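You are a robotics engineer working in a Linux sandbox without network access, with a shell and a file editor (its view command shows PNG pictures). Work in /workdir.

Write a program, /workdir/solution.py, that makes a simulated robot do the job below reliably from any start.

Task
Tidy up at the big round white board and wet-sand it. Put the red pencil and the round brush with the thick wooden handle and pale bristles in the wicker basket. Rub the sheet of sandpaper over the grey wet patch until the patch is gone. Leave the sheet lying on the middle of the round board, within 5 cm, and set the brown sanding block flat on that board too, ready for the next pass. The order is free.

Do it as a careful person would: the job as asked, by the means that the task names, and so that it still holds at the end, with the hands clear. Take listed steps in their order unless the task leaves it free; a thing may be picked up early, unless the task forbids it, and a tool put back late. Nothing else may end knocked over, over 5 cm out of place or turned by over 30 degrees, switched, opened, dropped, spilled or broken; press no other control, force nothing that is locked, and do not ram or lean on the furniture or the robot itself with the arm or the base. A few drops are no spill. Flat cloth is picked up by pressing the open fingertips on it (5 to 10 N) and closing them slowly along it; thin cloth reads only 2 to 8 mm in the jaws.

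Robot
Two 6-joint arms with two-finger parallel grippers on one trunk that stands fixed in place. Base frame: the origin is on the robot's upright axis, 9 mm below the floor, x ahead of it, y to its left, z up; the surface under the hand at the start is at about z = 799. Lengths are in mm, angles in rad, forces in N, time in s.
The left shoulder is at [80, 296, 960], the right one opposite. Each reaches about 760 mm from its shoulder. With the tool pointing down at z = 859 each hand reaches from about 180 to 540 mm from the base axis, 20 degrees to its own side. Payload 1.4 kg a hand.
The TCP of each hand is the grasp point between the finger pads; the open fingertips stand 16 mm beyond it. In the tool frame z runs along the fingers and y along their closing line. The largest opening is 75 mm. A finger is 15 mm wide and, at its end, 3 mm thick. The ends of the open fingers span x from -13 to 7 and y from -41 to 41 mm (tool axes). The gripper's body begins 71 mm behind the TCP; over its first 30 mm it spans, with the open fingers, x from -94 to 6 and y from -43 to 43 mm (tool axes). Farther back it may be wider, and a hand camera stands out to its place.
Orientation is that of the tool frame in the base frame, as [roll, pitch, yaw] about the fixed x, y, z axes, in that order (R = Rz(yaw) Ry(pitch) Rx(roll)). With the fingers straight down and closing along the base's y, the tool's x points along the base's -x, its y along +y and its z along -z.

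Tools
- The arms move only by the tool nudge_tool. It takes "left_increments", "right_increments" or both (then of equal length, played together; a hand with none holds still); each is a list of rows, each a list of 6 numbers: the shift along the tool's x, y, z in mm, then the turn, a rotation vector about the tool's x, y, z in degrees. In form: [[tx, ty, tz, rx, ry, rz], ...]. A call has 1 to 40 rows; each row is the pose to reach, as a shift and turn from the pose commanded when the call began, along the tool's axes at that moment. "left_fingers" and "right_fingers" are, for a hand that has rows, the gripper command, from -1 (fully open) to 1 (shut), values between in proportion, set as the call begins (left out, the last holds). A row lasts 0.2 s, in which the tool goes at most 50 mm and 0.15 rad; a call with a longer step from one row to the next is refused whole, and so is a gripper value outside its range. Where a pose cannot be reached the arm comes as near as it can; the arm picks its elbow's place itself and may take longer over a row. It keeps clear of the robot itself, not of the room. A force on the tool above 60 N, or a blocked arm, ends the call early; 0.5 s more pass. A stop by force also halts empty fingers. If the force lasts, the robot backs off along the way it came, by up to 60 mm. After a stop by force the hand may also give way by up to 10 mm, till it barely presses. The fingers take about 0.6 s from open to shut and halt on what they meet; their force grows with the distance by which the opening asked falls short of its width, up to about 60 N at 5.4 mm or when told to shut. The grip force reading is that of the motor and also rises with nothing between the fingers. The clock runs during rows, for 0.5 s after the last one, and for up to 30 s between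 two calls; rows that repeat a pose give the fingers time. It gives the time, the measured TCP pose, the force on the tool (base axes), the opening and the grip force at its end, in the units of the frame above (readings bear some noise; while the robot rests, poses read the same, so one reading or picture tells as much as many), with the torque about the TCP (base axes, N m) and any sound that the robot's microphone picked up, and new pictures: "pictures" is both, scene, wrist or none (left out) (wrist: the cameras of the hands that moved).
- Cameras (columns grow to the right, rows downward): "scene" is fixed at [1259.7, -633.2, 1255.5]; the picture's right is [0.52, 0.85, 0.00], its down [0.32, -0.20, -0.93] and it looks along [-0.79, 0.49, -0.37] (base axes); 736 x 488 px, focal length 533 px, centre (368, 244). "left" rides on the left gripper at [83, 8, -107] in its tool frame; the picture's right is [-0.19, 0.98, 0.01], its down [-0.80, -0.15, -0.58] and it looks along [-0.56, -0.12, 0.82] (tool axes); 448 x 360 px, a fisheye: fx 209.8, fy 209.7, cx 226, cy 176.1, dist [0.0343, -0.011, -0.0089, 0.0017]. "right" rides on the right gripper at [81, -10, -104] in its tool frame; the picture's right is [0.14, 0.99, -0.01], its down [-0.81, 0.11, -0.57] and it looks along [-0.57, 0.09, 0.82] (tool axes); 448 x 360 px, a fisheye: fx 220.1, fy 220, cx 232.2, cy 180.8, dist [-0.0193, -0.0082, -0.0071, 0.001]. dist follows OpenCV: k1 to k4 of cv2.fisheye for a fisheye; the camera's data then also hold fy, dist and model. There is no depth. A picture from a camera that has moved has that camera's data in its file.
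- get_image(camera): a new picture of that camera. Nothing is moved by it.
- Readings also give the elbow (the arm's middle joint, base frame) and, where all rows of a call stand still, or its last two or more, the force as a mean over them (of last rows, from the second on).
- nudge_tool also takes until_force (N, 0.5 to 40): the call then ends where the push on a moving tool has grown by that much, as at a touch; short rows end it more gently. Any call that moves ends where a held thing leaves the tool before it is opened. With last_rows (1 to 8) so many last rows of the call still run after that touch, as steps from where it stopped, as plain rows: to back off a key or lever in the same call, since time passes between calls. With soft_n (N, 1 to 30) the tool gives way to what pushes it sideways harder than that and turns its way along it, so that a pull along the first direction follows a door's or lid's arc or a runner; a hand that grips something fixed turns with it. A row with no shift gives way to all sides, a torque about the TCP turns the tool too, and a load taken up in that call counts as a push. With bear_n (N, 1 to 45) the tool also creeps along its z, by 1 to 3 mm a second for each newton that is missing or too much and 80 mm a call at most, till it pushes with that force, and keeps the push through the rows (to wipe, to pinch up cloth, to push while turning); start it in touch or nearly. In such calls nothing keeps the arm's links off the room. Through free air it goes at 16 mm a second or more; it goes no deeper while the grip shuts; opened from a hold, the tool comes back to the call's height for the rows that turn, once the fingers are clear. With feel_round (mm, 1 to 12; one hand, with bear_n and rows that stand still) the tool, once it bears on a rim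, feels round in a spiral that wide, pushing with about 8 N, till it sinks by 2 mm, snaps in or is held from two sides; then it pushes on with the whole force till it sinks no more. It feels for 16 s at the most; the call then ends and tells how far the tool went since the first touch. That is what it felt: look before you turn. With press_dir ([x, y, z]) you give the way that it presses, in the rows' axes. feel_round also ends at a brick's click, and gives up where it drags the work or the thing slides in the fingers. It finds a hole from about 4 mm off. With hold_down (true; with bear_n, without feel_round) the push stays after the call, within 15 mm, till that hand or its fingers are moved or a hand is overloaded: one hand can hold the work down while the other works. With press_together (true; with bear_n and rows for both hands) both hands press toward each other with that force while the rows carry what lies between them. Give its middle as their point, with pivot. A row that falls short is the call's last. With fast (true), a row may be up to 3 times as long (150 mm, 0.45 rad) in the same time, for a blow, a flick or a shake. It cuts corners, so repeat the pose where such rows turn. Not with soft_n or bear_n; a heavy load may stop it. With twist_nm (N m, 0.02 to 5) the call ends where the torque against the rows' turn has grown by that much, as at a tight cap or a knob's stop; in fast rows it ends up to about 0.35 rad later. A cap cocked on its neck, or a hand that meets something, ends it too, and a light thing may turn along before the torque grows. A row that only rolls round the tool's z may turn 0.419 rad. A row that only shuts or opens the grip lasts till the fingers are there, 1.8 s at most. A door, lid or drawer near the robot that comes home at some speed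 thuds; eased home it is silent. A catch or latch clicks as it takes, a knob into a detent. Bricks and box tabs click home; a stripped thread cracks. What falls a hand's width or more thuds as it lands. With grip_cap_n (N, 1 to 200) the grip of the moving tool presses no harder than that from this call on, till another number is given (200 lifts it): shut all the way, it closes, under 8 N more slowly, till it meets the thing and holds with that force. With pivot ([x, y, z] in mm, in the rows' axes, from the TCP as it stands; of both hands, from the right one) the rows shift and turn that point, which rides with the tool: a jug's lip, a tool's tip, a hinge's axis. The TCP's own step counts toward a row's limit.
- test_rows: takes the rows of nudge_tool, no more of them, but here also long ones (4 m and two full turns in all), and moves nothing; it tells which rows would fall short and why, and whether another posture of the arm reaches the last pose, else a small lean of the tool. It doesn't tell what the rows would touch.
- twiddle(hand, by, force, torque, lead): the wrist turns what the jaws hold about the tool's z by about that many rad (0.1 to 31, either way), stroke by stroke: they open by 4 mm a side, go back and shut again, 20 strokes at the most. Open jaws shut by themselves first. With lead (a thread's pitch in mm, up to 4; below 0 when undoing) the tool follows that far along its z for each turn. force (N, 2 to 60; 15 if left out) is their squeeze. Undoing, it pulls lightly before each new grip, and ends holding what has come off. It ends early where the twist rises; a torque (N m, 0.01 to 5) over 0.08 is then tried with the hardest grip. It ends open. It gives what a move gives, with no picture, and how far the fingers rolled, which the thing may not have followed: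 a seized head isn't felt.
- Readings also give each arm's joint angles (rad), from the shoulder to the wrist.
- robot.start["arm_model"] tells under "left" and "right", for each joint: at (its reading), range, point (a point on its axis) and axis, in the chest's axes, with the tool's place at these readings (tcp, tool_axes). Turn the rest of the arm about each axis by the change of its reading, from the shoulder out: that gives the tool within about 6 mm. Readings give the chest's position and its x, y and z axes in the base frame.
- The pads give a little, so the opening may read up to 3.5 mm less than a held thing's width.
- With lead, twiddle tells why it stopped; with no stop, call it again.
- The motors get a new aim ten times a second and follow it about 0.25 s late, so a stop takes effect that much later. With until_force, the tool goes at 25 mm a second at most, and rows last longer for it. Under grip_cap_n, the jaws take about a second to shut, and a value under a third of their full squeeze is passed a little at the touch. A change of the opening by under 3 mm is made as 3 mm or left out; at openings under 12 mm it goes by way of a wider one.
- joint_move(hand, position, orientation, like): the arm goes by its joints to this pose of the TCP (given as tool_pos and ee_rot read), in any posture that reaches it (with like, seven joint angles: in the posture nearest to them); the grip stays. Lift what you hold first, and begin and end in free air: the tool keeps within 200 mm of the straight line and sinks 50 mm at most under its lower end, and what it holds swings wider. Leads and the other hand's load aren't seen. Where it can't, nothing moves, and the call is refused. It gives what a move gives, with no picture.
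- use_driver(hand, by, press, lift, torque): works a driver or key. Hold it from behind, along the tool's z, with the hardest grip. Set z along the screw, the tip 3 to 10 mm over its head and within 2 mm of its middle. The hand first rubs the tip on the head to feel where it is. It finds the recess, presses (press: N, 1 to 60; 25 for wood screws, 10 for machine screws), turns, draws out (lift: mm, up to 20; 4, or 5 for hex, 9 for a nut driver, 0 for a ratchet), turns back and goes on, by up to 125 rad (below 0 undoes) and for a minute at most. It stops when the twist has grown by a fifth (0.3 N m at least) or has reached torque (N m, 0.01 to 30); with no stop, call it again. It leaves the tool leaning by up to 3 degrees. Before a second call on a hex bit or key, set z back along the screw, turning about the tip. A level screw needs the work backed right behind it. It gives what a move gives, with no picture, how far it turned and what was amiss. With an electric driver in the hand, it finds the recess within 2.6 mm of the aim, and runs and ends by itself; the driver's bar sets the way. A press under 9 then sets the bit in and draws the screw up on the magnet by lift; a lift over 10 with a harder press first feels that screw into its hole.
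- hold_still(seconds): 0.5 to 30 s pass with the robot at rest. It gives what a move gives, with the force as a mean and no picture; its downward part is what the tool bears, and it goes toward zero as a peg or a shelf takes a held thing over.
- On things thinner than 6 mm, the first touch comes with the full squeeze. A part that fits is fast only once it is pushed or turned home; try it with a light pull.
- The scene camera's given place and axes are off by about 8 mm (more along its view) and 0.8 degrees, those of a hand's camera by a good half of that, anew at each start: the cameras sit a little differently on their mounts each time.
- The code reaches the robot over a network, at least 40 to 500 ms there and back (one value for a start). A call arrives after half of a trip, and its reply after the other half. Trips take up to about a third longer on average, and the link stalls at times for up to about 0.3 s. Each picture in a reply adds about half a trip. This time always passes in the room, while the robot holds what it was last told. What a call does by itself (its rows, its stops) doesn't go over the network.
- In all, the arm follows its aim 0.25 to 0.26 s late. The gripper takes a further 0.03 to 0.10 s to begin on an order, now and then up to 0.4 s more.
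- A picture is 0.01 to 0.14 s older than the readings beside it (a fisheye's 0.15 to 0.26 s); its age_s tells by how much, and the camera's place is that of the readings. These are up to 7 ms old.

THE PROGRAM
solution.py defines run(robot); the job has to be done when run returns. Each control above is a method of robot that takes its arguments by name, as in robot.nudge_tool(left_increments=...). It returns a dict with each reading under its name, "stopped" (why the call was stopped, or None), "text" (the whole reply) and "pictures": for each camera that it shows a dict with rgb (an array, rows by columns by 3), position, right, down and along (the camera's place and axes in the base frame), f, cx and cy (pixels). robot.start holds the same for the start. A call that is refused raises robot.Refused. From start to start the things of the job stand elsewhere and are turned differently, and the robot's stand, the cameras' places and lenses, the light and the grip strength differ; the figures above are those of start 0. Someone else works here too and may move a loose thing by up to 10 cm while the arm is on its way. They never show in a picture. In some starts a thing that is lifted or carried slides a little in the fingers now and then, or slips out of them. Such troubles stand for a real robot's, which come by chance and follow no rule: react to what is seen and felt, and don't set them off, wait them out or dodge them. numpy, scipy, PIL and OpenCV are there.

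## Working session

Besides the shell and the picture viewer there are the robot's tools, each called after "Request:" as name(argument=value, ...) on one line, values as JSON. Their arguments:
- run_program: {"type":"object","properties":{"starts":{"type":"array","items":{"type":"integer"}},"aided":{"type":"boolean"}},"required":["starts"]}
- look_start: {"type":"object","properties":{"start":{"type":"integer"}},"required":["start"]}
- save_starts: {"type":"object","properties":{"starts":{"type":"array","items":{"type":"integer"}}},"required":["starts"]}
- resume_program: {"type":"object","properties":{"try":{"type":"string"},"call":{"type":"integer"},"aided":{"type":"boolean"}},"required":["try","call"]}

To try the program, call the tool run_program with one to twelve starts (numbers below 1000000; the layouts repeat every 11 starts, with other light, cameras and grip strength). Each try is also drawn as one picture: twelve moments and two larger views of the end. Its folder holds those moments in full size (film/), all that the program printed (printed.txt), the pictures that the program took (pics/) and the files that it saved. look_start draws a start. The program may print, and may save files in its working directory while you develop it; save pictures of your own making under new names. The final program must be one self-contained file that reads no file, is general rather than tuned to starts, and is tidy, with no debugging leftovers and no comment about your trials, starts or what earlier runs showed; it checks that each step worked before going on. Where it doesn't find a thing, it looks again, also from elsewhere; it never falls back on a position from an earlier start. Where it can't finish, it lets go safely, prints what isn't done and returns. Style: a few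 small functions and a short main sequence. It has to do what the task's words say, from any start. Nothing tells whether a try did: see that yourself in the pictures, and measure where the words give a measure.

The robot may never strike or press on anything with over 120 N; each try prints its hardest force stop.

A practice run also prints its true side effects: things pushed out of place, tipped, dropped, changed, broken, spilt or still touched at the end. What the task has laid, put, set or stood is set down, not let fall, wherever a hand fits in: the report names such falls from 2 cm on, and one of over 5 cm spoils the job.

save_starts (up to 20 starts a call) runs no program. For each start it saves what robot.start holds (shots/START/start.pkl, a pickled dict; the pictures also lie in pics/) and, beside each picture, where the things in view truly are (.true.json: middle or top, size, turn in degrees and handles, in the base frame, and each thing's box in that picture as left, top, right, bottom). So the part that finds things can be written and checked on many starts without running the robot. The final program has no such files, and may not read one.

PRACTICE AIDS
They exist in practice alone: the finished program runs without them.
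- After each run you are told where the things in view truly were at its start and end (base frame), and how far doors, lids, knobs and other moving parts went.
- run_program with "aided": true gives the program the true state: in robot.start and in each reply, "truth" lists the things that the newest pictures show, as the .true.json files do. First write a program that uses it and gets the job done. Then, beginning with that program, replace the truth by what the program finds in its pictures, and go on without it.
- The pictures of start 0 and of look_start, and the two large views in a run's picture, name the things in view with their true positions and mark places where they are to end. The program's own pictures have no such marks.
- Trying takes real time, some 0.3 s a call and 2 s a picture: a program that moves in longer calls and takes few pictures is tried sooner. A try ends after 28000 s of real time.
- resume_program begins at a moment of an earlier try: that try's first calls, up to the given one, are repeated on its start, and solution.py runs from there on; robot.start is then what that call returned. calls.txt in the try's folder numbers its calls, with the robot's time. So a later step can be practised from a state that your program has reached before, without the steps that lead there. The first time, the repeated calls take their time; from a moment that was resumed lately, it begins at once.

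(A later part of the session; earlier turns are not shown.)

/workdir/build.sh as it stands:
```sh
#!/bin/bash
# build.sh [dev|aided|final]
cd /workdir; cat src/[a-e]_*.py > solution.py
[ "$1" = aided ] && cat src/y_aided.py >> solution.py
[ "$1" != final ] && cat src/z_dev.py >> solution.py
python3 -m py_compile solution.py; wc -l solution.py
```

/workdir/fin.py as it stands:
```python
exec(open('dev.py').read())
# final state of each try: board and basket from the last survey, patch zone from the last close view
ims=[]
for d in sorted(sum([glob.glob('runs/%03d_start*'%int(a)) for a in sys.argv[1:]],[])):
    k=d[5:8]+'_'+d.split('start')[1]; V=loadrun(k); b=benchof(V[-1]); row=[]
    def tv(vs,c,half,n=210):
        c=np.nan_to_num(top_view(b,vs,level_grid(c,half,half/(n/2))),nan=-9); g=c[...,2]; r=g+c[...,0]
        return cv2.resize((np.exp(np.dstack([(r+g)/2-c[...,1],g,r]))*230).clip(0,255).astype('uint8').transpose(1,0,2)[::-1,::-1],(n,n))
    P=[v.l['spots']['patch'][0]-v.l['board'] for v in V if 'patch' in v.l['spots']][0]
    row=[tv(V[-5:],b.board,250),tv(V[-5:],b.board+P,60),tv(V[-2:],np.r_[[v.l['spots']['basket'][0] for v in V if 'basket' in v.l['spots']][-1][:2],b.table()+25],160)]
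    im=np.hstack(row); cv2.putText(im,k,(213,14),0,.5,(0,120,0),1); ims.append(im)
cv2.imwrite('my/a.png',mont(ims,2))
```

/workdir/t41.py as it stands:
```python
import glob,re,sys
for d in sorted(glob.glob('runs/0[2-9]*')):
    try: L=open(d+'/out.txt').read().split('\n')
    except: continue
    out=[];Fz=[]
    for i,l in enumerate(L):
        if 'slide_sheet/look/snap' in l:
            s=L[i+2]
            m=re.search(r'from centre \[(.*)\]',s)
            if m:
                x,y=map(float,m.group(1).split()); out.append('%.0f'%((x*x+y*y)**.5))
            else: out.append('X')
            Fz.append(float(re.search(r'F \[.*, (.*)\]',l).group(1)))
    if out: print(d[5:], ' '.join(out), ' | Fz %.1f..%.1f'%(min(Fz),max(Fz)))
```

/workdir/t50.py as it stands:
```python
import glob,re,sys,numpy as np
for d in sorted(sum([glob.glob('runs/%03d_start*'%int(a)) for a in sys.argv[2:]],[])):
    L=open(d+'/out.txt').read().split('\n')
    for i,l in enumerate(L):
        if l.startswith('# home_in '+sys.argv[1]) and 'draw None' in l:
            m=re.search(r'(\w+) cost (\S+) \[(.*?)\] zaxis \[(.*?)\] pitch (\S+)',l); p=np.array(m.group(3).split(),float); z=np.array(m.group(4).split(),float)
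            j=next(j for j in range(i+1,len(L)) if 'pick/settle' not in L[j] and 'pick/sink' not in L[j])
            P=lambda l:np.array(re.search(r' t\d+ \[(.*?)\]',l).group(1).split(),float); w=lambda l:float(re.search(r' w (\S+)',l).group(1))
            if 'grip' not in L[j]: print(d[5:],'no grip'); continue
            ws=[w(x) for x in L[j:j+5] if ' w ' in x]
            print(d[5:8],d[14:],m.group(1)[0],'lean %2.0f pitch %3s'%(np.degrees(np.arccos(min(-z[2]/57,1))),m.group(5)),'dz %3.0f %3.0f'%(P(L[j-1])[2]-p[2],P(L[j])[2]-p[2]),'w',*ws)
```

View /workdir/my/a.png

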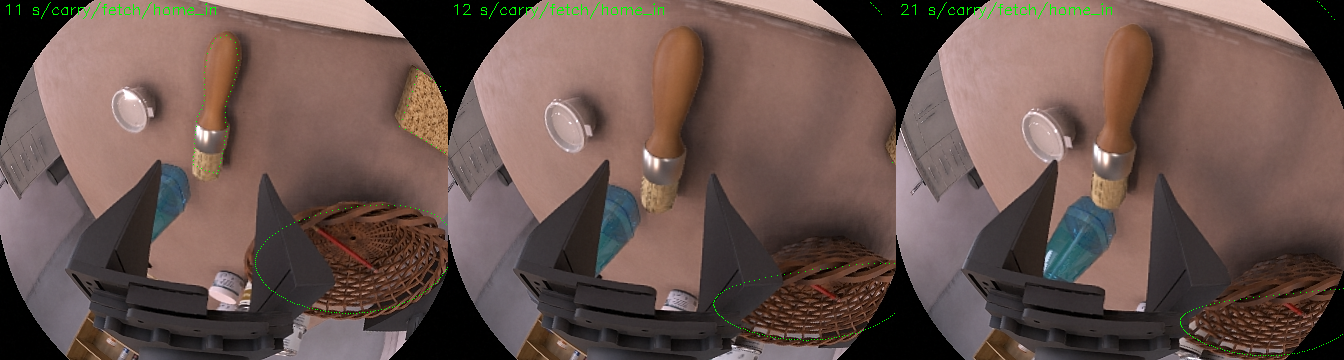

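```bash
cd /workdir && sed -i "s/if 'patch' in v.l\['spots'\]\]\[0\]/if 'patch' in v.l['spots']]; P=P[0] if P else np.array([-60,115,0])/" fin.py && bash build.sh dev && cp solution.py sol_v30.py
```

```text
1213 solution.py
```

Request:
run_program(starts=[151,152,153,154,155,156,157,158,159,160,161])

```text
start 151: the program ran to its end; ended at 310 s after 193 calls; force stops 0; side effects: none; picture: runs/030_start151/film.png
truly, at the start (base frame, mm): pencil middle [459.0, -381.0, 818.0], turned -23.0 degrees; wicker basket middle [378.0, -51.0, 835.0], turned 79.0 degrees; round wax brush middle [566.0, -248.0, 808.0], turned 89.0 degrees; 220-grit sandpaper middle [336.0, -577.0, 815.0], its own corners [[393.0, -647.0, 814.0], [394.0, -507.0, 814.0], [279.0, -507.0, 814.0], [278.0, -647.0, 814.0]], 100% lying open; round board middle [451.0, -551.0, 801.0], turned 86.0 degrees; sanding block middle [319.0, -255.0, 804.0], turned 172.0 degrees; dark wax jar lid middle [481.0, 320.0, 859.0], turned -93.0 degrees; top coat tin lid middle [395.0, 207.0, 889.0], turned 66.0 degrees; dark wax jar middle [481.0, 320.0, 826.0], turned -93.0 degrees; top coat tin middle [395.0, 207.0, 838.0], turned 66.0 degrees; wax tin middle [415.0, 170.0, 921.0], turned 78.0 degrees; wax tin lid middle [415.0, 170.0, 954.0], turned 78.0 degrees; wood primer tin lid middle [473.0, 131.0, 889.0], turned 44.0 degrees; wood primer tin middle [473.0, 131.0, 838.0], turned 44.0 degrees; teal paint jar lid middle [548.0, 179.0, 845.0], turned 92.0 degrees; teal paint jar middle [548.0, 179.0, 819.0], turned 92.0 degrees
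truly, at the end (base frame, mm): pencil middle [374.0, -50.0, 817.0], turned 1.0 degrees; wicker basket middle [374.0, -50.0, 835.0], turned 79.0 degrees; round wax brush middle [383.0, -46.0, 831.0], turned 129.0 degrees; 220-grit sandpaper middle [440.0, -549.0, 814.0], its own corners [[450.0, -639.0, 814.0], [527.0, -523.0, 814.0], [431.0, -459.0, 814.0], [354.0, -576.0, 814.0]], 100% lying open; round board middle [451.0, -551.0, 801.0], turned 86.0 degrees; sanding block middle [529.0, -421.0, 829.0], turned 147.0 degrees; wax tin lid middle [415.0, 170.0, 954.0], turned 78.0 degrees; dark wax jar lid middle [481.0, 320.0, 859.0], turned -93.0 degrees; wax tin middle [415.0, 170.0, 921.0], turned 78.0 degrees; top coat tin lid middle [395.0, 207.0, 889.0], turned 66.0 degrees; wood primer tin lid middle [473.0, 131.0, 889.0], turned 44.0 degrees; dark wax jar middle [481.0, 320.0, 826.0], turned -93.0 degrees; top coat tin middle [395.0, 207.0, 838.0], turned 66.0 degrees; cotton rag middle [408.0, 604.0, 790.0], its own corners [[525.0, 484.0, 790.0], [527.0, 709.0, 792.0], [306.0, 715.0, 790.0], [303.0, 490.0, 790.0]], 100% lying open; wood primer tin middle [473.0, 131.0, 838.0], turned 44.0 degrees; spray head middle [662.0, -90.0, 952.0], turned 86.0 degrees
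truly, parts that move: dryer heat switch slides from 0 (shut) to 14 (open) mm: 14 at the start, 14 to 14 on the way, 14 at the end; dryer speed switch slides from 0 (shut) to 14 (open) mm: 0 at the start, 0 to 0 on the way, 0 at the end; spray trigger turns from 0 (shut) to 18 (open) degrees: -0 at the start, -0 to -0 on the way, -0 at the end
Done: put the pencil in the basket
Done: put the round brush in the basket
Done: sand the wet patch away
Done: leave the sheet on the middle of the board
Done: set the sanding block on the board

start 152: the program ran to its end; ended at 329 s after 184 calls; force stops 0; side effects: none; picture: runs/030_start152/film.png
truly, at the start (base frame, mm): pencil middle [553.0, -103.0, 822.0], turned -176.0 degrees; wicker basket middle [414.0, 211.0, 839.0], turned 95.0 degrees; round wax brush middle [612.0, 98.0, 812.0], turned 79.0 degrees; 220-grit sandpaper middle [458.0, -290.0, 819.0], its own corners [[526.0, -350.0, 819.0], [503.0, -212.0, 819.0], [389.0, -231.0, 819.0], [413.0, -369.0, 819.0]], 100% lying open; round board middle [566.0, -245.0, 806.0], turned 96.0 degrees; sanding block middle [359.0, 1.0, 808.0], turned -160.0 degrees; wood primer tin lid middle [471.0, 431.0, 894.0], turned 54.0 degrees; wood primer tin middle [471.0, 431.0, 843.0], turned 54.0 degrees; wax tin middle [407.0, 459.0, 926.0], turned 88.0 degrees; spray bottle middle [685.0, 245.0, 870.0], turned 96.0 degrees; wax tin lid middle [407.0, 459.0, 958.0], turned 88.0 degrees; spray head middle [695.0, 246.0, 956.0], turned 96.0 degrees; top coat tin lid middle [381.0, 492.0, 894.0], turned 76.0 degrees; top coat tin middle [381.0, 492.0, 843.0], turned 76.0 degrees; teal paint jar lid middle [531.0, 526.0, 850.0], turned 139.0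 degrees; spray trigger middle [720.0, 248.0, 937.0], turned to -0.0 degrees (shut 0.0, open 18.0)
truly, at the end (base frame, mm): pencil middle [419.0, 200.0, 818.0], turned -59.0 degrees; wicker basket middle [414.0, 210.0, 839.0], turned 95.0 degrees; round wax brush middle [413.0, 203.0, 832.0], turned -100.0 degrees; 220-grit sandpaper middle [561.0, -239.0, 819.0], its own corners [[633.0, -295.0, 819.0], [602.0, -158.0, 819.0], [490.0, -183.0, 819.0], [520.0, -320.0, 819.0]], 100% lying open; round board middle [566.0, -245.0, 806.0], turned 96.0 degrees; sanding block middle [574.0, -388.0, 833.0], turned 180.0 degrees; wax tin lid middle [407.0, 459.0, 958.0], turned 88.0 degrees; wax tin middle [407.0, 459.0, 926.0], turned 88.0 degrees; top coat tin lid middle [381.0, 492.0, 894.0], turned 76.0 degrees; wood primer tin lid middle [471.0, 431.0, 894.0], turned 54.0 degrees; top coat tin middle [381.0, 492.0, 843.0], turned 76.0 degrees; wood primer tin middle [471.0, 431.0, 843.0], turned 54.0 degrees; dark wax jar lid middle [432.0, 592.0, 861.0], turned -76.0 degrees; dark wax jar middle [432.0, 592.0, 829.0], turned -76.0 degrees; teal paint jar lid middle [531.0, 526.0, 850.0], turned 139.0 degrees; teal paint jar middle [531.0, 526.0, 824.0], turned 139.0 degrees
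truly, parts that move: spray trigger turns from 0 (shut) to 18 (open) degrees: -0 at the start, -0 to -0 on the way, -0 at the end; dryer heat switch slides from 0 (shut) to 14 (open) mm: 14 at the start, 14 to 14 on the way, 14 at the end; dryer speed switch slides from 0 (shut) to 14 (open) mm: 0 at the start, 0 to 0 on the way, 0 at the end
Done: put the pencil in the basket
Done: put the round brush in the basket
Done: sand the wet patch away
Done: leave the sheet on the middle of the board
Done: set the sanding block on the board

start 153: the program ran to its end; ended at 297 s after 180 calls; force stops 0; side effects: none; picture: runs/030_start153/film.png
truly, at the start (base frame, mm): pencil middle [445.0, -217.0, 810.0], turned 4.0 degrees; wicker basket middle [382.0, 117.0, 826.0], turned 6.0 degrees; round wax brush middle [532.0, -44.0, 799.0], turned 78.0 degrees; 220-grit sandpaper middle [318.0, -390.0, 806.0], its own corners [[374.0, -462.0, 806.0], [377.0, -322.0, 806.0], [262.0, -319.0, 806.0], [259.0, -459.0, 806.0]], 100% lying open; round board middle [433.0, -367.0, 793.0], turned 84.0 degrees; sanding block middle [297.0, -97.0, 796.0], turned 168.0 degrees; wood primer tin lid middle [471.0, 315.0, 881.0], turned 42.0 degrees; wax tin middle [414.0, 354.0, 913.0], turned 76.0 degrees; wood primer tin middle [471.0, 315.0, 830.0], turned 42.0 degrees; wax tin lid middle [414.0, 354.0, 945.0], turned 76.0 degrees; top coat tin lid middle [395.0, 392.0, 881.0], turned 64.0 degrees; top coat tin middle [395.0, 392.0, 830.0], turned 64.0 degrees; teal paint jar lid middle [549.0, 364.0, 837.0], turned 61.0 degrees; teal paint jar middle [549.0, 364.0, 811.0], turned 61.0 degrees; dark wax jar lid middle [442.0, 483.0, 852.0], turned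 -109.0 degrees; dark wax jar middle [442.0, 483.0, 819.0], turned -109.0 degrees
truly, at the end (base frame, mm): pencil middle [370.0, 109.0, 804.0], turned 155.0 degrees; wicker basket middle [362.0, 112.0, 826.0], turned 1.0 degrees; round wax brush middle [358.0, 112.0, 820.0], turned 44.0 degrees; 220-grit sandpaper middle [414.0, -362.0, 806.0], its own corners [[428.0, -451.0, 806.0], [499.0, -330.0, 806.0], [399.0, -272.0, 806.0], [329.0, -394.0, 806.0]], 100% lying open; round board middle [433.0, -367.0, 793.0], turned 84.0 degrees; sanding block middle [435.0, -518.0, 821.0], turned 179.0 degrees; wax tin lid middle [414.0, 354.0, 945.0], turned 76.0 degrees; top coat tin lid middle [395.0, 392.0, 881.0], turned 64.0 degrees; wax tin middle [414.0, 354.0, 913.0], turned 76.0 degrees; top coat tin middle [395.0, 392.0, 830.0], turned 64.0 degrees; dark wax jar lid middle [442.0, 483.0, 852.0], turned -109.0 degrees; wood primer tin lid middle [471.0, 315.0, 881.0], turned 42.0 degrees; dark wax jar middle [442.0, 483.0, 819.0], turned -109.0 degrees; wood primer tin middle [471.0, 315.0, 830.0], turned 42.0 degrees; teal paint jar lid middle [549.0, 364.0, 837.0], turned 61.0 degrees; teal paint jar middle [549.0, 364.0, 811.0], turned 61.0 degrees
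truly, parts that move: dryer heat switch slides from 0 (shut) to 14 (open) mm: 14 at the start, 14 to 14 on the way, 14 at the end; dryer speed switch slides from 0 (shut) to 14 (open) mm: 0 at the start, 0 to 0 on the way, 0 at the end; spray trigger turns from 0 (shut) to 18 (open) degrees: -0 at the start, -0 to -0 on the way, -0 at the end
Done: put the pencil in the basket
Done: put the round brush in the basket
Done: sand the wet patch away
Done: leave the sheet on the middle of the board
Done: set the sanding block on the board

start 154: the program ran to its end; ended at 306 s after 178 calls; force stops 0; side effects: none; picture: runs/030_start154/film.png
truly, at the start (base frame, mm): pencil middle [544.0, -111.0, 828.0], turned 9.0 degrees; wicker basket middle [392.0, 159.0, 845.0], turned 98.0 degrees; round wax brush middle [556.0, 47.0, 818.0], turned -92.0 degrees; 220-grit sandpaper middle [426.0, -341.0, 825.0], its own corners [[494.0, -402.0, 824.0], [472.0, -263.0, 824.0], [358.0, -281.0, 824.0], [380.0, -420.0, 824.0]], 100% lying open; round board middle [535.0, -298.0, 811.0], turned 95.0 degrees; sanding block middle [352.0, -46.0, 814.0], turned -160.0 degrees; wood primer tin lid middle [449.0, 380.0, 899.0], turned 53.0 degrees; wood primer tin middle [449.0, 380.0, 848.0], turned 53.0 degrees; wax tin middle [385.0, 408.0, 931.0], turned 87.0 degrees; wax tin lid middle [385.0, 408.0, 964.0], turned 87.0 degrees; top coat tin middle [360.0, 442.0, 848.0], turned 75.0 degrees; spray bottle middle [661.0, 190.0, 875.0], turned 95.0 degrees; teal paint jar lid middle [518.0, 478.0, 855.0], turned 108.0 degrees; dryer heat switch middle [466.0, -576.0, 819.0], slid to 14.0 (shut 0.0, open 14.0); spray head middle [670.0, 191.0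, 962.0], turned 95.0 degrees; spray trigger middle [695.0, 193.0, 943.0], turned to -0.0 degrees (shut 0.0, open 18.0)
truly, at the end (base frame, mm): pencil middle [382.0, 139.0, 823.0], turned 128.0 degrees; wicker basket middle [378.0, 147.0, 845.0], turned 100.0 degrees; round wax brush middle [382.0, 149.0, 838.0], turned -166.0 degrees; 220-grit sandpaper middle [528.0, -293.0, 824.0], its own corners [[614.0, -320.0, 824.0], [538.0, -203.0, 824.0], [441.0, -265.0, 824.0], [517.0, -383.0, 824.0]], 100% lying open; round board middle [535.0, -298.0, 811.0], turned 95.0 degrees; sanding block middle [577.0, -441.0, 839.0], turned -166.0 degrees; wax tin lid middle [385.0, 408.0, 964.0], turned 87.0 degrees; wax tin middle [385.0, 408.0, 931.0], turned 87.0 degrees; top coat tin lid middle [360.0, 442.0, 899.0], turned 75.0 degrees; dark wax jar lid middle [351.0, 544.0, 874.0], turned -104.0 degrees; top coat tin middle [360.0, 442.0, 848.0], turned 75.0 degrees; wood primer tin lid middle [449.0, 380.0, 899.0], turned 53.0 degrees; dark wax jar middle [351.0, 544.0, 839.0], turned -104.0 degrees; wood primer tin middle [449.0, 380.0, 848.0], turned 53.0 degrees; teal paint jar lid middle [518.0, 478.0, 855.0], turned 108.0 degrees; spray head middle [670.0, 191.0, 962.0], turned 95.0 degrees
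truly, parts that move: dryer heat switch slides from 0 (shut) to 14 (open) mm: 14 at the start, 14 to 14 on the way, 14 at the end; spray trigger turns from 0 (shut) to 18 (open) degrees: -0 at the start, -0 to -0 on the way, -0 at the end; dryer speed switch slides from 0 (shut) to 14 (open) mm: 0 at the start, 0 to 0 on the way, 0 at the end
Done: put the pencil in the basket
Done: put the round brush in the basket
Done: sand the wet patch away
Done: leave the sheet on the middle of the board
Done: set the sanding block on the board

start 155: the program ran to its end; ended at 345 s after 196 calls; force stops 0; side effects: none; picture: runs/030_start155/film.png
truly, at the start (base frame, mm): pencil middle [495.0, -595.0, 822.0], turned -2.0 degrees; wicker basket middle [423.0, -253.0, 839.0], turned 89.0 degrees; round wax brush middle [523.0, -451.0, 812.0], turned 164.0 degrees; 220-grit sandpaper middle [361.0, -761.0, 819.0], its own corners [[416.0, -832.0, 819.0], [421.0, -693.0, 819.0], [306.0, -689.0, 819.0], [301.0, -829.0, 819.0]], 100% lying open; round board middle [476.0, -738.0, 806.0], turned 84.0 degrees; sanding block middle [336.0, -444.0, 808.0], turned -179.0 degrees; cotton rag middle [466.0, 418.0, 794.0], its own corners [[579.0, 295.0, 794.0], [588.0, 520.0, 796.0], [367.0, 532.0, 794.0], [358.0, 307.0, 794.0]], 100% lying open; dark wax jar lid middle [483.0, 124.0, 861.0], turned -125.0 degrees; dark wax jar middle [483.0, 124.0, 829.0], turned -125.0 degrees; white paint jar lid middle [643.0, 221.0, 881.0], turned 55.0 degrees; white paint jar middle [643.0, 221.0, 839.0], turned 55.0 degrees; top coat tin lid middle [442.0, 22.0, 893.0], turned 64.0 degrees; top coat tin middle [442.0, 22.0, 843.0], turned 64.0 degrees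; rinse pot middle [672.0, 424.0, 847.0], turned 84.0 degrees; wax tin middle [460.0, -16.0, 925.0], turned 76.0 degrees; wax tin lid middle [460.0, -16.0, 958.0], turned 76.0 degrees
truly, at the end (base frame, mm): pencil middle [421.0, -253.0, 824.0], turned -29.0 degrees; wicker basket middle [421.0, -255.0, 839.0], turned 89.0 degrees; round wax brush middle [424.0, -258.0, 837.0], turned -146.0 degrees; 220-grit sandpaper middle [463.0, -718.0, 819.0], its own corners [[532.0, -777.0, 819.0], [507.0, -639.0, 819.0], [394.0, -660.0, 819.0], [419.0, -798.0, 819.0]], 100% lying open; round board middle [476.0, -738.0, 806.0], turned 84.0 degrees; sanding block middle [313.0, -741.0, 833.0], turned 92.0 degrees; wax tin lid middle [460.0, -16.0, 958.0], turned 76.0 degrees; wax tin middle [460.0, -16.0, 925.0], turned 76.0 degrees; top coat tin lid middle [442.0, 22.0, 893.0], turned 64.0 degrees; wood primer tin lid middle [518.0, -56.0, 893.0], turned 42.0 degrees; top coat tin middle [442.0, 22.0, 843.0], turned 64.0 degrees; wood primer tin middle [518.0, -56.0, 843.0], turned 42.0 degrees; cotton rag middle [466.0, 418.0, 794.0], its own corners [[579.0, 295.0, 794.0], [588.0, 520.0, 796.0], [367.0, 532.0, 794.0], [358.0, 307.0, 794.0]], 100% lying open; dark wax jar lid middle [483.0, 124.0, 861.0], turned -125.0 degrees; dark wax jar middle [483.0, 124.0, 829.0], turned -125.0 degrees; teal paint jar lid middle [595.0, 21.0, 850.0], turned 83.0 degrees
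truly, parts that move: spray trigger turns from 0 (shut) to 18 (open) degrees: -0 at the start, -0 to -0 on the way, -0 at the end; dryer heat switch slides from 0 (shut) to 14 (open) mm: 14 at the start, 14 to 14 on the way, 14 at the end; dryer speed switch slides from 0 (shut) to 14 (open) mm: 0 at the start, 0 to 0 on the way, 0 at the end
Done: put the pencil in the basket
Done: put the round brush in the basket
Done: sand the wet patch away
Done: leave the sheet on the middle of the board
Done: set the sanding block on the board

start 156: the program ran to its end; ended at 324 s after 173 calls; force stops 0; side effects: none; picture: runs/030_start156/film.png
truly, at the start (base frame, mm): pencil middle [537.0, -139.0, 824.0], turned -161.0 degrees; wicker basket middle [406.0, 170.0, 841.0], turned 103.0 degrees; round wax brush middle [604.0, 22.0, 814.0], turned 84.0 degrees; 220-grit sandpaper middle [433.0, -354.0, 821.0], its own corners [[500.0, -416.0, 820.0], [481.0, -277.0, 820.0], [367.0, -292.0, 820.0], [386.0, -431.0, 820.0]], 100% lying open; round board middle [543.0, -313.0, 807.0], turned 94.0 degrees; sanding block middle [366.0, -49.0, 810.0], turned 177.0 degrees; wood primer tin lid middle [473.0, 367.0, 895.0], turned 52.0 degrees; wood primer tin middle [473.0, 367.0, 844.0], turned 52.0 degrees; wax tin middle [410.0, 397.0, 927.0], turned 86.0 degrees; wax tin lid middle [410.0, 397.0, 960.0], turned 86.0 degrees; top coat tin lid middle [386.0, 431.0, 895.0], turned 74.0 degrees; top coat tin middle [386.0, 431.0, 844.0], turned 74.0 degrees; teal paint jar lid middle [540.0, 461.0, 851.0], turned 130.0 degrees; teal paint jar middle [540.0, 461.0, 825.0], turned 130.0 degrees; spray bottle middle [681.0, 173.0, 871.0], turned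 94.0 degrees; dryer heat switch middle [468.0, -589.0, 815.0], slid to 14.0 (shut 0.0, open 14.0)
truly, at the end (base frame, mm): pencil middle [390.0, 174.0, 820.0], turned 130.0 degrees; wicker basket middle [397.0, 166.0, 841.0], turned 104.0 degrees; round wax brush middle [393.0, 171.0, 834.0], turned 30.0 degrees; 220-grit sandpaper middle [536.0, -308.0, 820.0], its own corners [[601.0, -372.0, 820.0], [586.0, -232.0, 820.0], [472.0, -244.0, 820.0], [486.0, -384.0, 820.0]], 100% lying open; round board middle [543.0, -313.0, 807.0], turned 94.0 degrees; sanding block middle [470.0, -443.0, 835.0], turned 150.0 degrees; wax tin lid middle [410.0, 397.0, 960.0], turned 86.0 degrees; wax tin middle [410.0, 397.0, 927.0], turned 86.0 degrees; top coat tin lid middle [386.0, 431.0, 895.0], turned 74.0 degrees; top coat tin middle [386.0, 431.0, 844.0], turned 74.0 degrees; wood primer tin lid middle [473.0, 367.0, 895.0], turned 52.0 degrees; dark wax jar lid middle [471.0, 534.0, 863.0], turned -96.0 degrees; wood primer tin middle [473.0, 367.0, 844.0], turned 52.0 degrees; dark wax jar middle [471.0, 534.0, 831.0], turned -96.0 degrees; teal paint jar lid middle [540.0, 461.0, 851.0], turned 130.0 degrees; teal paint jar middle [540.0, 461.0, 825.0], turned 130.0 degrees
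truly, parts that move: dryer heat switch slides from 0 (shut) to 14 (open) mm: 14 at the start, 14 to 14 on the way, 14 at the end; spray trigger turns from 0 (shut) to 18 (open) degrees: -0 at the start, -0 to -0 on the way, -0 at the end; dryer speed switch slides from 0 (shut) to 14 (open) mm: 0 at the start, 0 to 0 on the way, 0 at the end
Done: put the pencil in the basket
Done: put the round brush in the basket
Done: sand the wet patch away
Done: leave the sheet on the middle of the board
Done: set the sanding block on the board

start 157: the program ran to its end; ended at 340 s after 208 calls; force stops 0; side effects: none; picture: runs/030_start157/film.png
truly, at the start (base frame, mm): pencil middle [463.0, -210.0, 822.0], turned -11.0 degrees; wicker basket middle [349.0, 119.0, 838.0], turned 80.0 degrees; round wax brush middle [545.0, -28.0, 811.0], turned -89.0 degrees; 220-grit sandpaper middle [341.0, -403.0, 818.0], its own corners [[402.0, -470.0, 818.0], [394.0, -330.0, 818.0], [279.0, -337.0, 818.0], [287.0, -477.0, 818.0]], 100% lying open; round board middle [453.0, -370.0, 805.0], turned 89.0 degrees; sanding block middle [269.0, -95.0, 808.0], turned -1.0 degrees; wood primer tin lid middle [433.0, 313.0, 893.0], turned 47.0 degrees; teal paint jar lid middle [500.0, 370.0, 849.0], turned 84.0 degrees; wood primer tin middle [433.0, 313.0, 842.0], turned 47.0 degrees; teal paint jar middle [500.0, 370.0, 823.0], turned 84.0 degrees; wax tin middle [372.0, 347.0, 925.0], turned 81.0 degrees; wax tin lid middle [372.0, 347.0, 958.0], turned 81.0 degrees; top coat tin middle [350.0, 383.0, 842.0], turned 69.0 degrees; dark wax jar lid middle [428.0, 496.0, 861.0], turned -97.0 degrees; dark wax jar middle [428.0, 496.0, 829.0], turned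 -97.0 degrees; spray bottle middle [626.0, 104.0, 869.0], turned 89.0 degrees
truly, at the end (base frame, mm): pencil middle [348.0, 120.0, 821.0], turned -48.0 degrees; wicker basket middle [348.0, 118.0, 838.0], turned 80.0 degrees; round wax brush middle [344.0, 121.0, 835.0], turned -119.0 degrees; 220-grit sandpaper middle [433.0, -365.0, 818.0], its own corners [[458.0, -452.0, 818.0], [513.0, -323.0, 818.0], [407.0, -278.0, 818.0], [352.0, -407.0, 818.0]], 100% lying open; round board middle [454.0, -370.0, 805.0], turned 89.0 degrees; sanding block middle [493.0, -514.0, 833.0], turned 14.0 degrees; wax tin lid middle [372.0, 347.0, 958.0], turned 81.0 degrees; top coat tin lid middle [350.0, 383.0, 893.0], turned 69.0 degrees; wax tin middle [372.0, 347.0, 925.0], turned 81.0 degrees; top coat tin middle [350.0, 383.0, 842.0], turned 69.0 degrees; wood primer tin lid middle [433.0, 313.0, 893.0], turned 47.0 degrees; dark wax jar lid middle [428.0, 496.0, 861.0], turned -97.0 degrees; dark wax jar middle [428.0, 496.0, 829.0], turned -97.0 degrees; wood primer tin middle [433.0, 313.0, 842.0], turned 47.0 degrees; teal paint jar lid middle [500.0, 370.0, 849.0], turned 84.0 degrees; teal paint jar middle [500.0, 370.0, 823.0], turned 84.0 degrees
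truly, parts that move: spray trigger turns from 0 (shut) to 18 (open) degrees: -0 at the start, -0 to -0 on the way, -0 at the end; dryer heat switch slides from 0 (shut) to 14 (open) mm: 14 at the start, 14 to 14 on the way, 14 at the end; dryer speed switch slides from 0 (shut) to 14 (open) mm: 0 at the start, 0 to 0 on the way, 0 at the end
Looking again: stopped in row 6 (right hand): the held thing left the tool; the commanded pose is now the measured one
Done: put the pencil in the basket
Done: put the round brush in the basket
Done: sand the wet patch away
Done: leave the sheet on the middle of the board
Done: set the sanding block on the board

start 158: the program ran to its end; ended at 332 s after 170 calls; force stops 0; side effects: none; picture: runs/030_start158/film.png
truly, at the start (base frame, mm): pencil middle [511.0, -191.0, 823.0], turned 156.0 degrees; wicker basket middle [367.0, 125.0, 840.0], turned 87.0 degrees; round wax brush middle [565.0, -26.0, 813.0], turned 79.0 degrees; 220-grit sandpaper middle [363.0, -387.0, 820.0], its own corners [[424.0, -454.0, 819.0], [417.0, -314.0, 819.0], [302.0, -320.0, 819.0], [309.0, -459.0, 819.0]], 100% lying open; round board middle [476.0, -355.0, 806.0], turned 89.0 degrees; sanding block middle [323.0, -84.0, 809.0], turned 175.0 degrees; wax tin middle [404.0, 363.0, 926.0], turned 81.0 degrees; wax tin lid middle [403.0, 363.0, 959.0], turned 81.0 degrees; top coat tin lid middle [382.0, 400.0, 894.0], turned 69.0 degrees; top coat tin middle [382.0, 400.0, 843.0], turned 69.0 degrees; wood primer tin lid middle [464.0, 328.0, 894.0], turned 47.0 degrees; wood primer tin middle [464.0, 328.0, 843.0], turned 47.0 degrees; teal paint jar lid middle [559.0, 418.0, 850.0], turned 71.0 degrees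; dark wax jar lid middle [480.0, 505.0, 861.0], turned -162.0 degrees; teal paint jar middle [559.0, 418.0, 824.0], turned 71.0 degrees; dark wax jar middle [480.0, 505.0, 830.0], turned -162.0 degrees
truly, at the end (base frame, mm): pencil middle [350.0, 111.0, 823.0], turned -36.0 degrees; wicker basket middle [348.0, 125.0, 840.0], turned 86.0 degrees; round wax brush middle [339.0, 126.0, 834.0], turned 34.0 degrees; 220-grit sandpaper middle [466.0, -352.0, 819.0], its own corners [[537.0, -408.0, 819.0], [508.0, -271.0, 819.0], [396.0, -295.0, 819.0], [425.0, -432.0, 819.0]], 100% lying open; round board middle [476.0, -355.0, 806.0], turned 89.0 degrees; sanding block middle [478.0, -506.0, 834.0], turned -179.0 degrees; wax tin lid middle [403.0, 363.0, 959.0], turned 81.0 degrees; wax tin middle [404.0, 363.0, 926.0], turned 81.0 degrees; top coat tin lid middle [382.0, 400.0, 894.0], turned 69.0 degrees; top coat tin middle [382.0, 400.0, 843.0], turned 69.0 degrees; wood primer tin lid middle [464.0, 328.0, 894.0], turned 47.0 degrees; dark wax jar lid middle [480.0, 505.0, 861.0], turned -162.0 degrees; wood primer tin middle [464.0, 328.0, 843.0], turned 47.0 degrees; dark wax jar middle [480.0, 505.0, 830.0], turned -162.0 degrees; teal paint jar lid middle [559.0, 418.0, 850.0], turned 71.0 degrees; teal paint jar middle [559.0, 418.0, 824.0], turned 71.0 degrees
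truly, parts that move: dryer heat switch slides from 0 (shut) to 14 (open) mm: 14 at the start, 14 to 14 on the way, 14 at the end; dryer speed switch slides from 0 (shut) to 14 (open) mm: 0 at the start, 0 to 0 on the way, 0 at the end; spray trigger turns from 0 (shut) to 18 (open) degrees: -0 at the start, -0 to -0 on the way, -0 at the end
Done: put the pencil in the basket
Done: put the round brush in the basket
Done: sand the wet patch away
Done: leave the sheet on the middle of the board
Done: set the sanding block on the board

start 159: the program ran to its end; ended at 275 s after 172 calls; force stops 0; side effects: none; picture: runs/030_start159/film.png
truly, at the start (base frame, mm): pencil middle [522.0, -239.0, 828.0], turned -146.0 degrees; wicker basket middle [427.0, 73.0, 845.0], turned 96.0 degrees; round wax brush middle [609.0, -40.0, 818.0], turned 79.0 degrees; 220-grit sandpaper middle [381.0, -415.0, 825.0], its own corners [[439.0, -484.0, 825.0], [439.0, -344.0, 825.0], [324.0, -345.0, 825.0], [324.0, -485.0, 825.0]], 100% lying open; round board middle [496.0, -388.0, 812.0], turned 86.0 degrees; sanding block middle [350.0, -110.0, 814.0], turned 166.0 degrees; top coat tin middle [435.0, 370.0, 849.0], turned 66.0 degrees; wax tin middle [455.0, 333.0, 931.0], turned 78.0 degrees; wax tin lid middle [455.0, 333.0, 964.0], turned 78.0 degrees; wood primer tin lid middle [514.0, 295.0, 899.0], turned 44.0 degrees; wood primer tin middle [514.0, 295.0, 849.0], turned 44.0 degrees; dark wax jar lid middle [495.0, 476.0, 864.0], turned -91.0 degrees; dark wax jar middle [495.0, 476.0, 834.0], turned -91.0 degrees; teal paint jar lid middle [602.0, 407.0, 856.0], turned 103.0 degrees; teal paint jar middle [602.0, 407.0, 830.0],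 turned 103.0 degrees; dryer heat switch middle [385.0, -653.0, 819.0], slid to 14.0 (shut 0.0, open 14.0)
truly, at the end (base frame, mm): pencil middle [439.0, 77.0, 828.0], turned -54.0 degrees; wicker basket middle [426.0, 80.0, 845.0], turned 93.0 degrees; round wax brush middle [424.0, 63.0, 836.0], turned 127.0 degrees; 220-grit sandpaper middle [485.0, -385.0, 825.0], its own corners [[543.0, -455.0, 825.0], [542.0, -315.0, 825.0], [427.0, -315.0, 825.0], [428.0, -455.0, 825.0]], 100% lying open; round board middle [496.0, -388.0, 812.0], turned 86.0 degrees; sanding block middle [457.0, -532.0, 839.0], turned 164.0 degrees; wax tin lid middle [455.0, 333.0, 964.0], turned 78.0 degrees; top coat tin lid middle [435.0, 370.0, 899.0], turned 66.0 degrees; wax tin middle [455.0, 333.0, 931.0], turned 78.0 degrees; top coat tin middle [435.0, 370.0, 849.0], turned 66.0 degrees; dark wax jar lid middle [495.0, 476.0, 864.0], turned -91.0 degrees; wood primer tin lid middle [514.0, 295.0, 899.0], turned 44.0 degrees; dark wax jar middle [495.0, 476.0, 834.0], turned -91.0 degrees; wood primer tin middle [514.0, 295.0, 849.0], turned 44.0 degrees; teal paint jar lid middle [602.0, 407.0, 856.0], turned 103.0 degrees; teal paint jar middle [602.0, 407.0, 830.0], turned 103.0 degrees
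truly, parts that move: dryer heat switch slides from 0 (shut) to 14 (open) mm: 14 at the start, 14 to 14 on the way, 14 at the end; spray trigger turns from 0 (shut) to 18 (open) degrees: -0 at the start, -0 to -0 on the way, -0 at the end; dryer speed switch slides from 0 (shut) to 14 (open) mm: 0 at the start, 0 to 0 on the way, 0 at the end
Done: put the pencil in the basket
Done: put the round brush in the basket
Done: sand the wet patch away
Done: leave the sheet on the middle of the board
Done: set the sanding block on the board

start 160: the program ran to its end; ended at 305 s after 171 calls; force stops 0; side effects: none; picture: runs/030_start160/film.png
truly, at the start (base frame, mm): pencil middle [514.0, -154.0, 819.0], turned 26.0 degrees; wicker basket middle [392.0, 181.0, 835.0], turned 89.0 degrees; round wax brush middle [581.0, 44.0, 808.0], turned 103.0 degrees; 220-grit sandpaper middle [402.0, -355.0, 815.0], its own corners [[465.0, -420.0, 815.0], [453.0, -280.0, 815.0], [338.0, -290.0, 815.0], [350.0, -429.0, 815.0]], 100% lying open; round board middle [513.0, -319.0, 802.0], turned 91.0 degrees; sanding block middle [305.0, -33.0, 805.0], turned 21.0 degrees; wood primer tin lid middle [478.0, 363.0, 890.0], turned 49.0 degrees; wood primer tin middle [478.0, 363.0, 839.0], turned 49.0 degrees; wax tin middle [416.0, 396.0, 922.0], turned 83.0 degrees; wax tin lid middle [416.0, 396.0, 954.0], turned 83.0 degrees; top coat tin lid middle [394.0, 432.0, 890.0], turned 71.0 degrees; top coat tin middle [394.0, 432.0, 839.0], turned 71.0 degrees; spray bottle middle [675.0, 158.0, 866.0], turned 91.0 degrees; dryer heat switch middle [424.0, -592.0, 809.0], slid to 14.0 (shut 0.0, open 14.0); spray head middle [684.0, 158.0, 953.0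], turned 91.0 degrees; dryer speed switch middle [477.0, -617.0, 820.0], slid to 0.0 (shut 0.0, open 14.0)
truly, at the end (base frame, mm): pencil middle [392.0, 180.0, 817.0], turned 139.0 degrees; wicker basket middle [390.0, 182.0, 835.0], turned 87.0 degrees; round wax brush middle [390.0, 185.0, 832.0], turned 93.0 degrees; 220-grit sandpaper middle [498.0, -319.0, 815.0], its own corners [[542.0, -398.0, 815.0], [567.0, -260.0, 815.0], [454.0, -240.0, 815.0], [429.0, -377.0, 815.0]], 100% lying open; round board middle [513.0, -319.0, 802.0], turned 91.0 degrees; sanding block middle [551.0, -458.0, 830.0], turned 14.0 degrees; wax tin lid middle [416.0, 396.0, 954.0], turned 83.0 degrees; wax tin middle [416.0, 396.0, 922.0], turned 83.0 degrees; top coat tin lid middle [394.0, 432.0, 890.0], turned 71.0 degrees; top coat tin middle [394.0, 432.0, 839.0], turned 71.0 degrees; dark wax jar lid middle [431.0, 525.0, 862.0], turned -136.0 degrees; wood primer tin lid middle [478.0, 363.0, 890.0], turned 49.0 degrees; dark wax jar middle [431.0, 525.0, 828.0], turned -136.0 degrees; wood primer tin middle [478.0, 363.0, 839.0], turned 49.0 degrees; teal paint jar lid middle [549.0, 498.0, 846.0], turned 140.0 degrees; spray head middle [684.0, 158.0, 953.0], turned 91.0 degrees
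truly, parts that move: dryer heat switch slides from 0 (shut) to 14 (open) mm: 14 at the start, 14 to 14 on the way, 14 at the end; dryer speed switch slides from 0 (shut) to 14 (open) mm: 0 at the start, 0 to 0 on the way, 0 at the end; spray trigger turns from 0 (shut) to 18 (open) degrees: -0 at the start, -0 to -0 on the way, -0 at the end
Done: put the pencil in the basket
Done: put the round brush in the basket
Done: sand the wet patch away
Done: leave the sheet on the middle of the board
Done: set the sanding block on the board

start 161: the program ran to its end; ended at 341 s after 186 calls; force stops 0; side effects: none; picture: runs/030_start161/film.png
truly, at the start (base frame, mm): pencil middle [504.0, -128.0, 825.0], turned 24.0 degrees; wicker basket middle [348.0, 150.0, 842.0], turned -12.0 degrees; round wax brush middle [572.0, 26.0, 815.0], turned -97.0 degrees; 220-grit sandpaper middle [387.0, -343.0, 822.0], its own corners [[452.0, -407.0, 822.0], [437.0, -268.0, 822.0], [323.0, -280.0, 822.0], [337.0, -419.0, 822.0]], 100% lying open; round board middle [499.0, -306.0, 809.0], turned 92.0 degrees; sanding block middle [329.0, -52.0, 812.0], turned -173.0 degrees; wood primer tin lid middle [450.0, 376.0, 897.0], turned 50.0 degrees; wood primer tin middle [450.0, 376.0, 846.0], turned 50.0 degrees; wax tin middle [388.0, 408.0, 929.0], turned 84.0 degrees; wax tin lid middle [388.0, 408.0, 961.0], turned 84.0 degrees; spray bottle middle [651.0, 175.0, 873.0], turned 92.0 degrees; top coat tin middle [365.0, 443.0, 846.0], turned 72.0 degrees; teal paint jar lid middle [530.0, 509.0, 853.0], turned 81.0 degrees; spray head middle [660.0, 175.0, 960.0], turned 92.0 degrees; teal paint jar middle [530.0, 509.0, 827.0], turned 81.0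 degrees; spray trigger middle [686.0, 176.0, 940.0], turned to -0.0 degrees (shut 0.0, open 18.0)
truly, at the end (base frame, mm): pencil middle [354.0, 157.0, 822.0], turned -38.0 degrees; wicker basket middle [357.0, 145.0, 842.0], turned -11.0 degrees; round wax brush middle [357.0, 146.0, 836.0], turned -178.0 degrees; 220-grit sandpaper middle [490.0, -302.0, 822.0], its own corners [[567.0, -350.0, 822.0], [522.0, -217.0, 822.0], [413.0, -253.0, 822.0], [457.0, -386.0, 822.0]], 100% lying open; round board middle [499.0, -306.0, 809.0], turned 92.0 degrees; sanding block middle [537.0, -450.0, 837.0], turned -166.0 degrees; wax tin lid middle [388.0, 408.0, 961.0], turned 84.0 degrees; wax tin middle [388.0, 408.0, 929.0], turned 84.0 degrees; top coat tin lid middle [365.0, 443.0, 897.0], turned 72.0 degrees; dark wax jar lid middle [354.0, 536.0, 864.0], turned -126.0 degrees; wood primer tin lid middle [450.0, 376.0, 897.0], turned 50.0 degrees; top coat tin middle [365.0, 443.0, 846.0], turned 72.0 degrees; dark wax jar middle [354.0, 536.0, 832.0], turned -126.0 degrees; wood primer tin middle [450.0, 376.0, 846.0], turned 50.0 degrees; teal paint jar lid middle [530.0, 509.0, 853.0], turned 81.0 degrees; white paint jar lid middle [514.0, 740.0, 884.0], turned 151.0 degrees
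truly, parts that move: spray trigger turns from 0 (shut) to 18 (open) degrees: -0 at the start, -0 to -0 on the way, -0 at the end; dryer heat switch slides from 0 (shut) to 14 (open) mm: 14 at the start, 14 to 14 on the way, 14 at the end; dryer speed switch slides from 0 (shut) to 14 (open) mm: 0 at the start, 0 to 0 on the way, 0 at the end
Done: put the pencil in the basket
Done: put the round brush in the basket
Done: sand the wet patch away
Done: leave the sheet on the middle of the board
Done: set the sanding block on the board
```

```bash
cd /workdir && python3 t41.py | grep 030; grep -n -B6 "left the tool" runs/030_start157/out.txt | sed 's/do_chores.//' | cut -c1-130; grep "# home_in" runs/030_start157/out.txt; python3 t50.py brush 30; python3 fin.py 30
```

```text
030_start151 3 3 3 7 25 20 22 2 2 2 2 2 3 4  | Fz 1.8..6.4
030_start152 2 3 2 2 2 5 0 3 1 1 1 1 2 3  | Fz 1.9..5.5
030_start153 1 1 1 3 1 6 24 6 14 16 15 15 16 17  | Fz 2.0..5.1
030_start154 3 4 1 2 0 6 1 2 2 1 2 0 2 2  | Fz 2.7..5.0
030_start155 3 6 7 9 7 11 11 10 10 10 10 26 17 12  | Fz 1.9..5.7
030_start156 3 2 2 5 2 2 5 3 4 4 5 3 6 7  | Fz 2.3..4.5
030_start157 3 3 1 6 1 12 13 13 13 13 13 12 14 14  | Fz 2.2..5.4
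030_start158 2 0 2 5 2 5 2 3 7 4 4 3 5 5  | Fz 2.4..4.8
030_start159 3 4 2 5 0 5 1 3 2 3 3 3 3 4  | Fz 2.3..4.9
030_start160 2 4 2 4 8 8 9 9 10 10 10 10 10  | Fz 1.8..5.5
030_start161 2 2 1 3 2 8 9 13 15 15 15 13 14 17 3  | Fz 2.7..5.0
91-  r carry/fetch/pick/sink t89 [540.7 -11.8 819.2] e [0.1 2.4 7.2] F [-3.0, -0.4, 1.3] w 64.5 
92-  r carry/fetch/pick/sink t90 [540.7 -11.9 813.5] e [0.4 2.6 6.5] F [-10.1, -2.6, 0.9] w 64.5 
93-  r carry/fetch/pick/sink t91 [542.  -12.5 812. ] e [ 2.   2.3 10. ] F [7.2, 1.3, 3.7] w 64.5 
94-  r carry/fetch/pick/sink t92 [541.8 -12.5 811.2] e [ 1.8  2.3 14.2] F [1.1, -0.5, 2.8] w 64.5 
95-  r carry/fetch/pick/sink t93 [541.8 -11.8 811.2] e [ 1.8  3.  19.1] F [5.9, 1.7, 4.5] w 64.5 
96-  r carry/fetch/pick/grip t94 [536.2 -12.6 810. ] e [-3.8  2.2 17.7] F [-5.6, -2.0, 3.0] w 35.4 
97:  r carry/fetch/pick t97 [540.2 -12.9 852.6] e [ 0.3 -0.2  0.5] F [2.8, 1.4, -0.3] w 0.0 ['stopped in row 6 (right hand): the h
# home_in pencil right cost 0.0 [ 461.8 -210.2  830.1] zaxis [  0.  -0. -57.] pitch 0 draw None
# home_in brush right cost 4.2 [539.9 -12.7 807.1] zaxis [ -0.8  14.7 -55.1] pitch -15 draw None
# home_in brush right cost 2.2 [545.7 -65.2 808.6] zaxis [  9.8   5.1 -55.9] pitch 5 draw None
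# home_in block right cost 1.6 [263.9 -91.9 817.1] zaxis [  5.    9.9 -55.9] pitch 5 draw None
030 151 r lean  5 pitch   5 dz   5   5 w 25.9 25.9 25.9 25.9
030 152 l lean 22 pitch  10 dz   4   4 w 32.8 32.8 32.8 32.8
030 153 r lean 14 pitch  10 dz  13  13 w 26.9 26.9 26.9 26.9
030 154 r lean 35 pitch  35 dz  11   9 w 36.7 36.7 36.7 36.7
030 155 r lean 10 pitch  10 dz   6   6 w 26.2 26.0 26.0 26.0
030 156 r lean 32 pitch  20 dz  15   9 w 27.5 27.5 27.3 27.3
030 157 r lean 15 pitch -15 dz   4   3 w 35.4 0.0 0.0 0.0 75.0
030 157 r lean 11 pitch   5 dz   7   5 w 36.5 36.5 36.5 36.5
030 158 r lean 25 pitch  15 dz  15  12 w 36.9 36.9 36.9 36.9
030 159 r lean 27 pitch  25 dz   8   5 w 28.9 28.9 28.9 28.9
030 160 r lean 29 pitch  15 dz  14   9 w 30.0 30.0 30.0 30.0
030 161 r lean 22 pitch  10 dz  11  10 w 36.3 36.3 36.3 36.3
```

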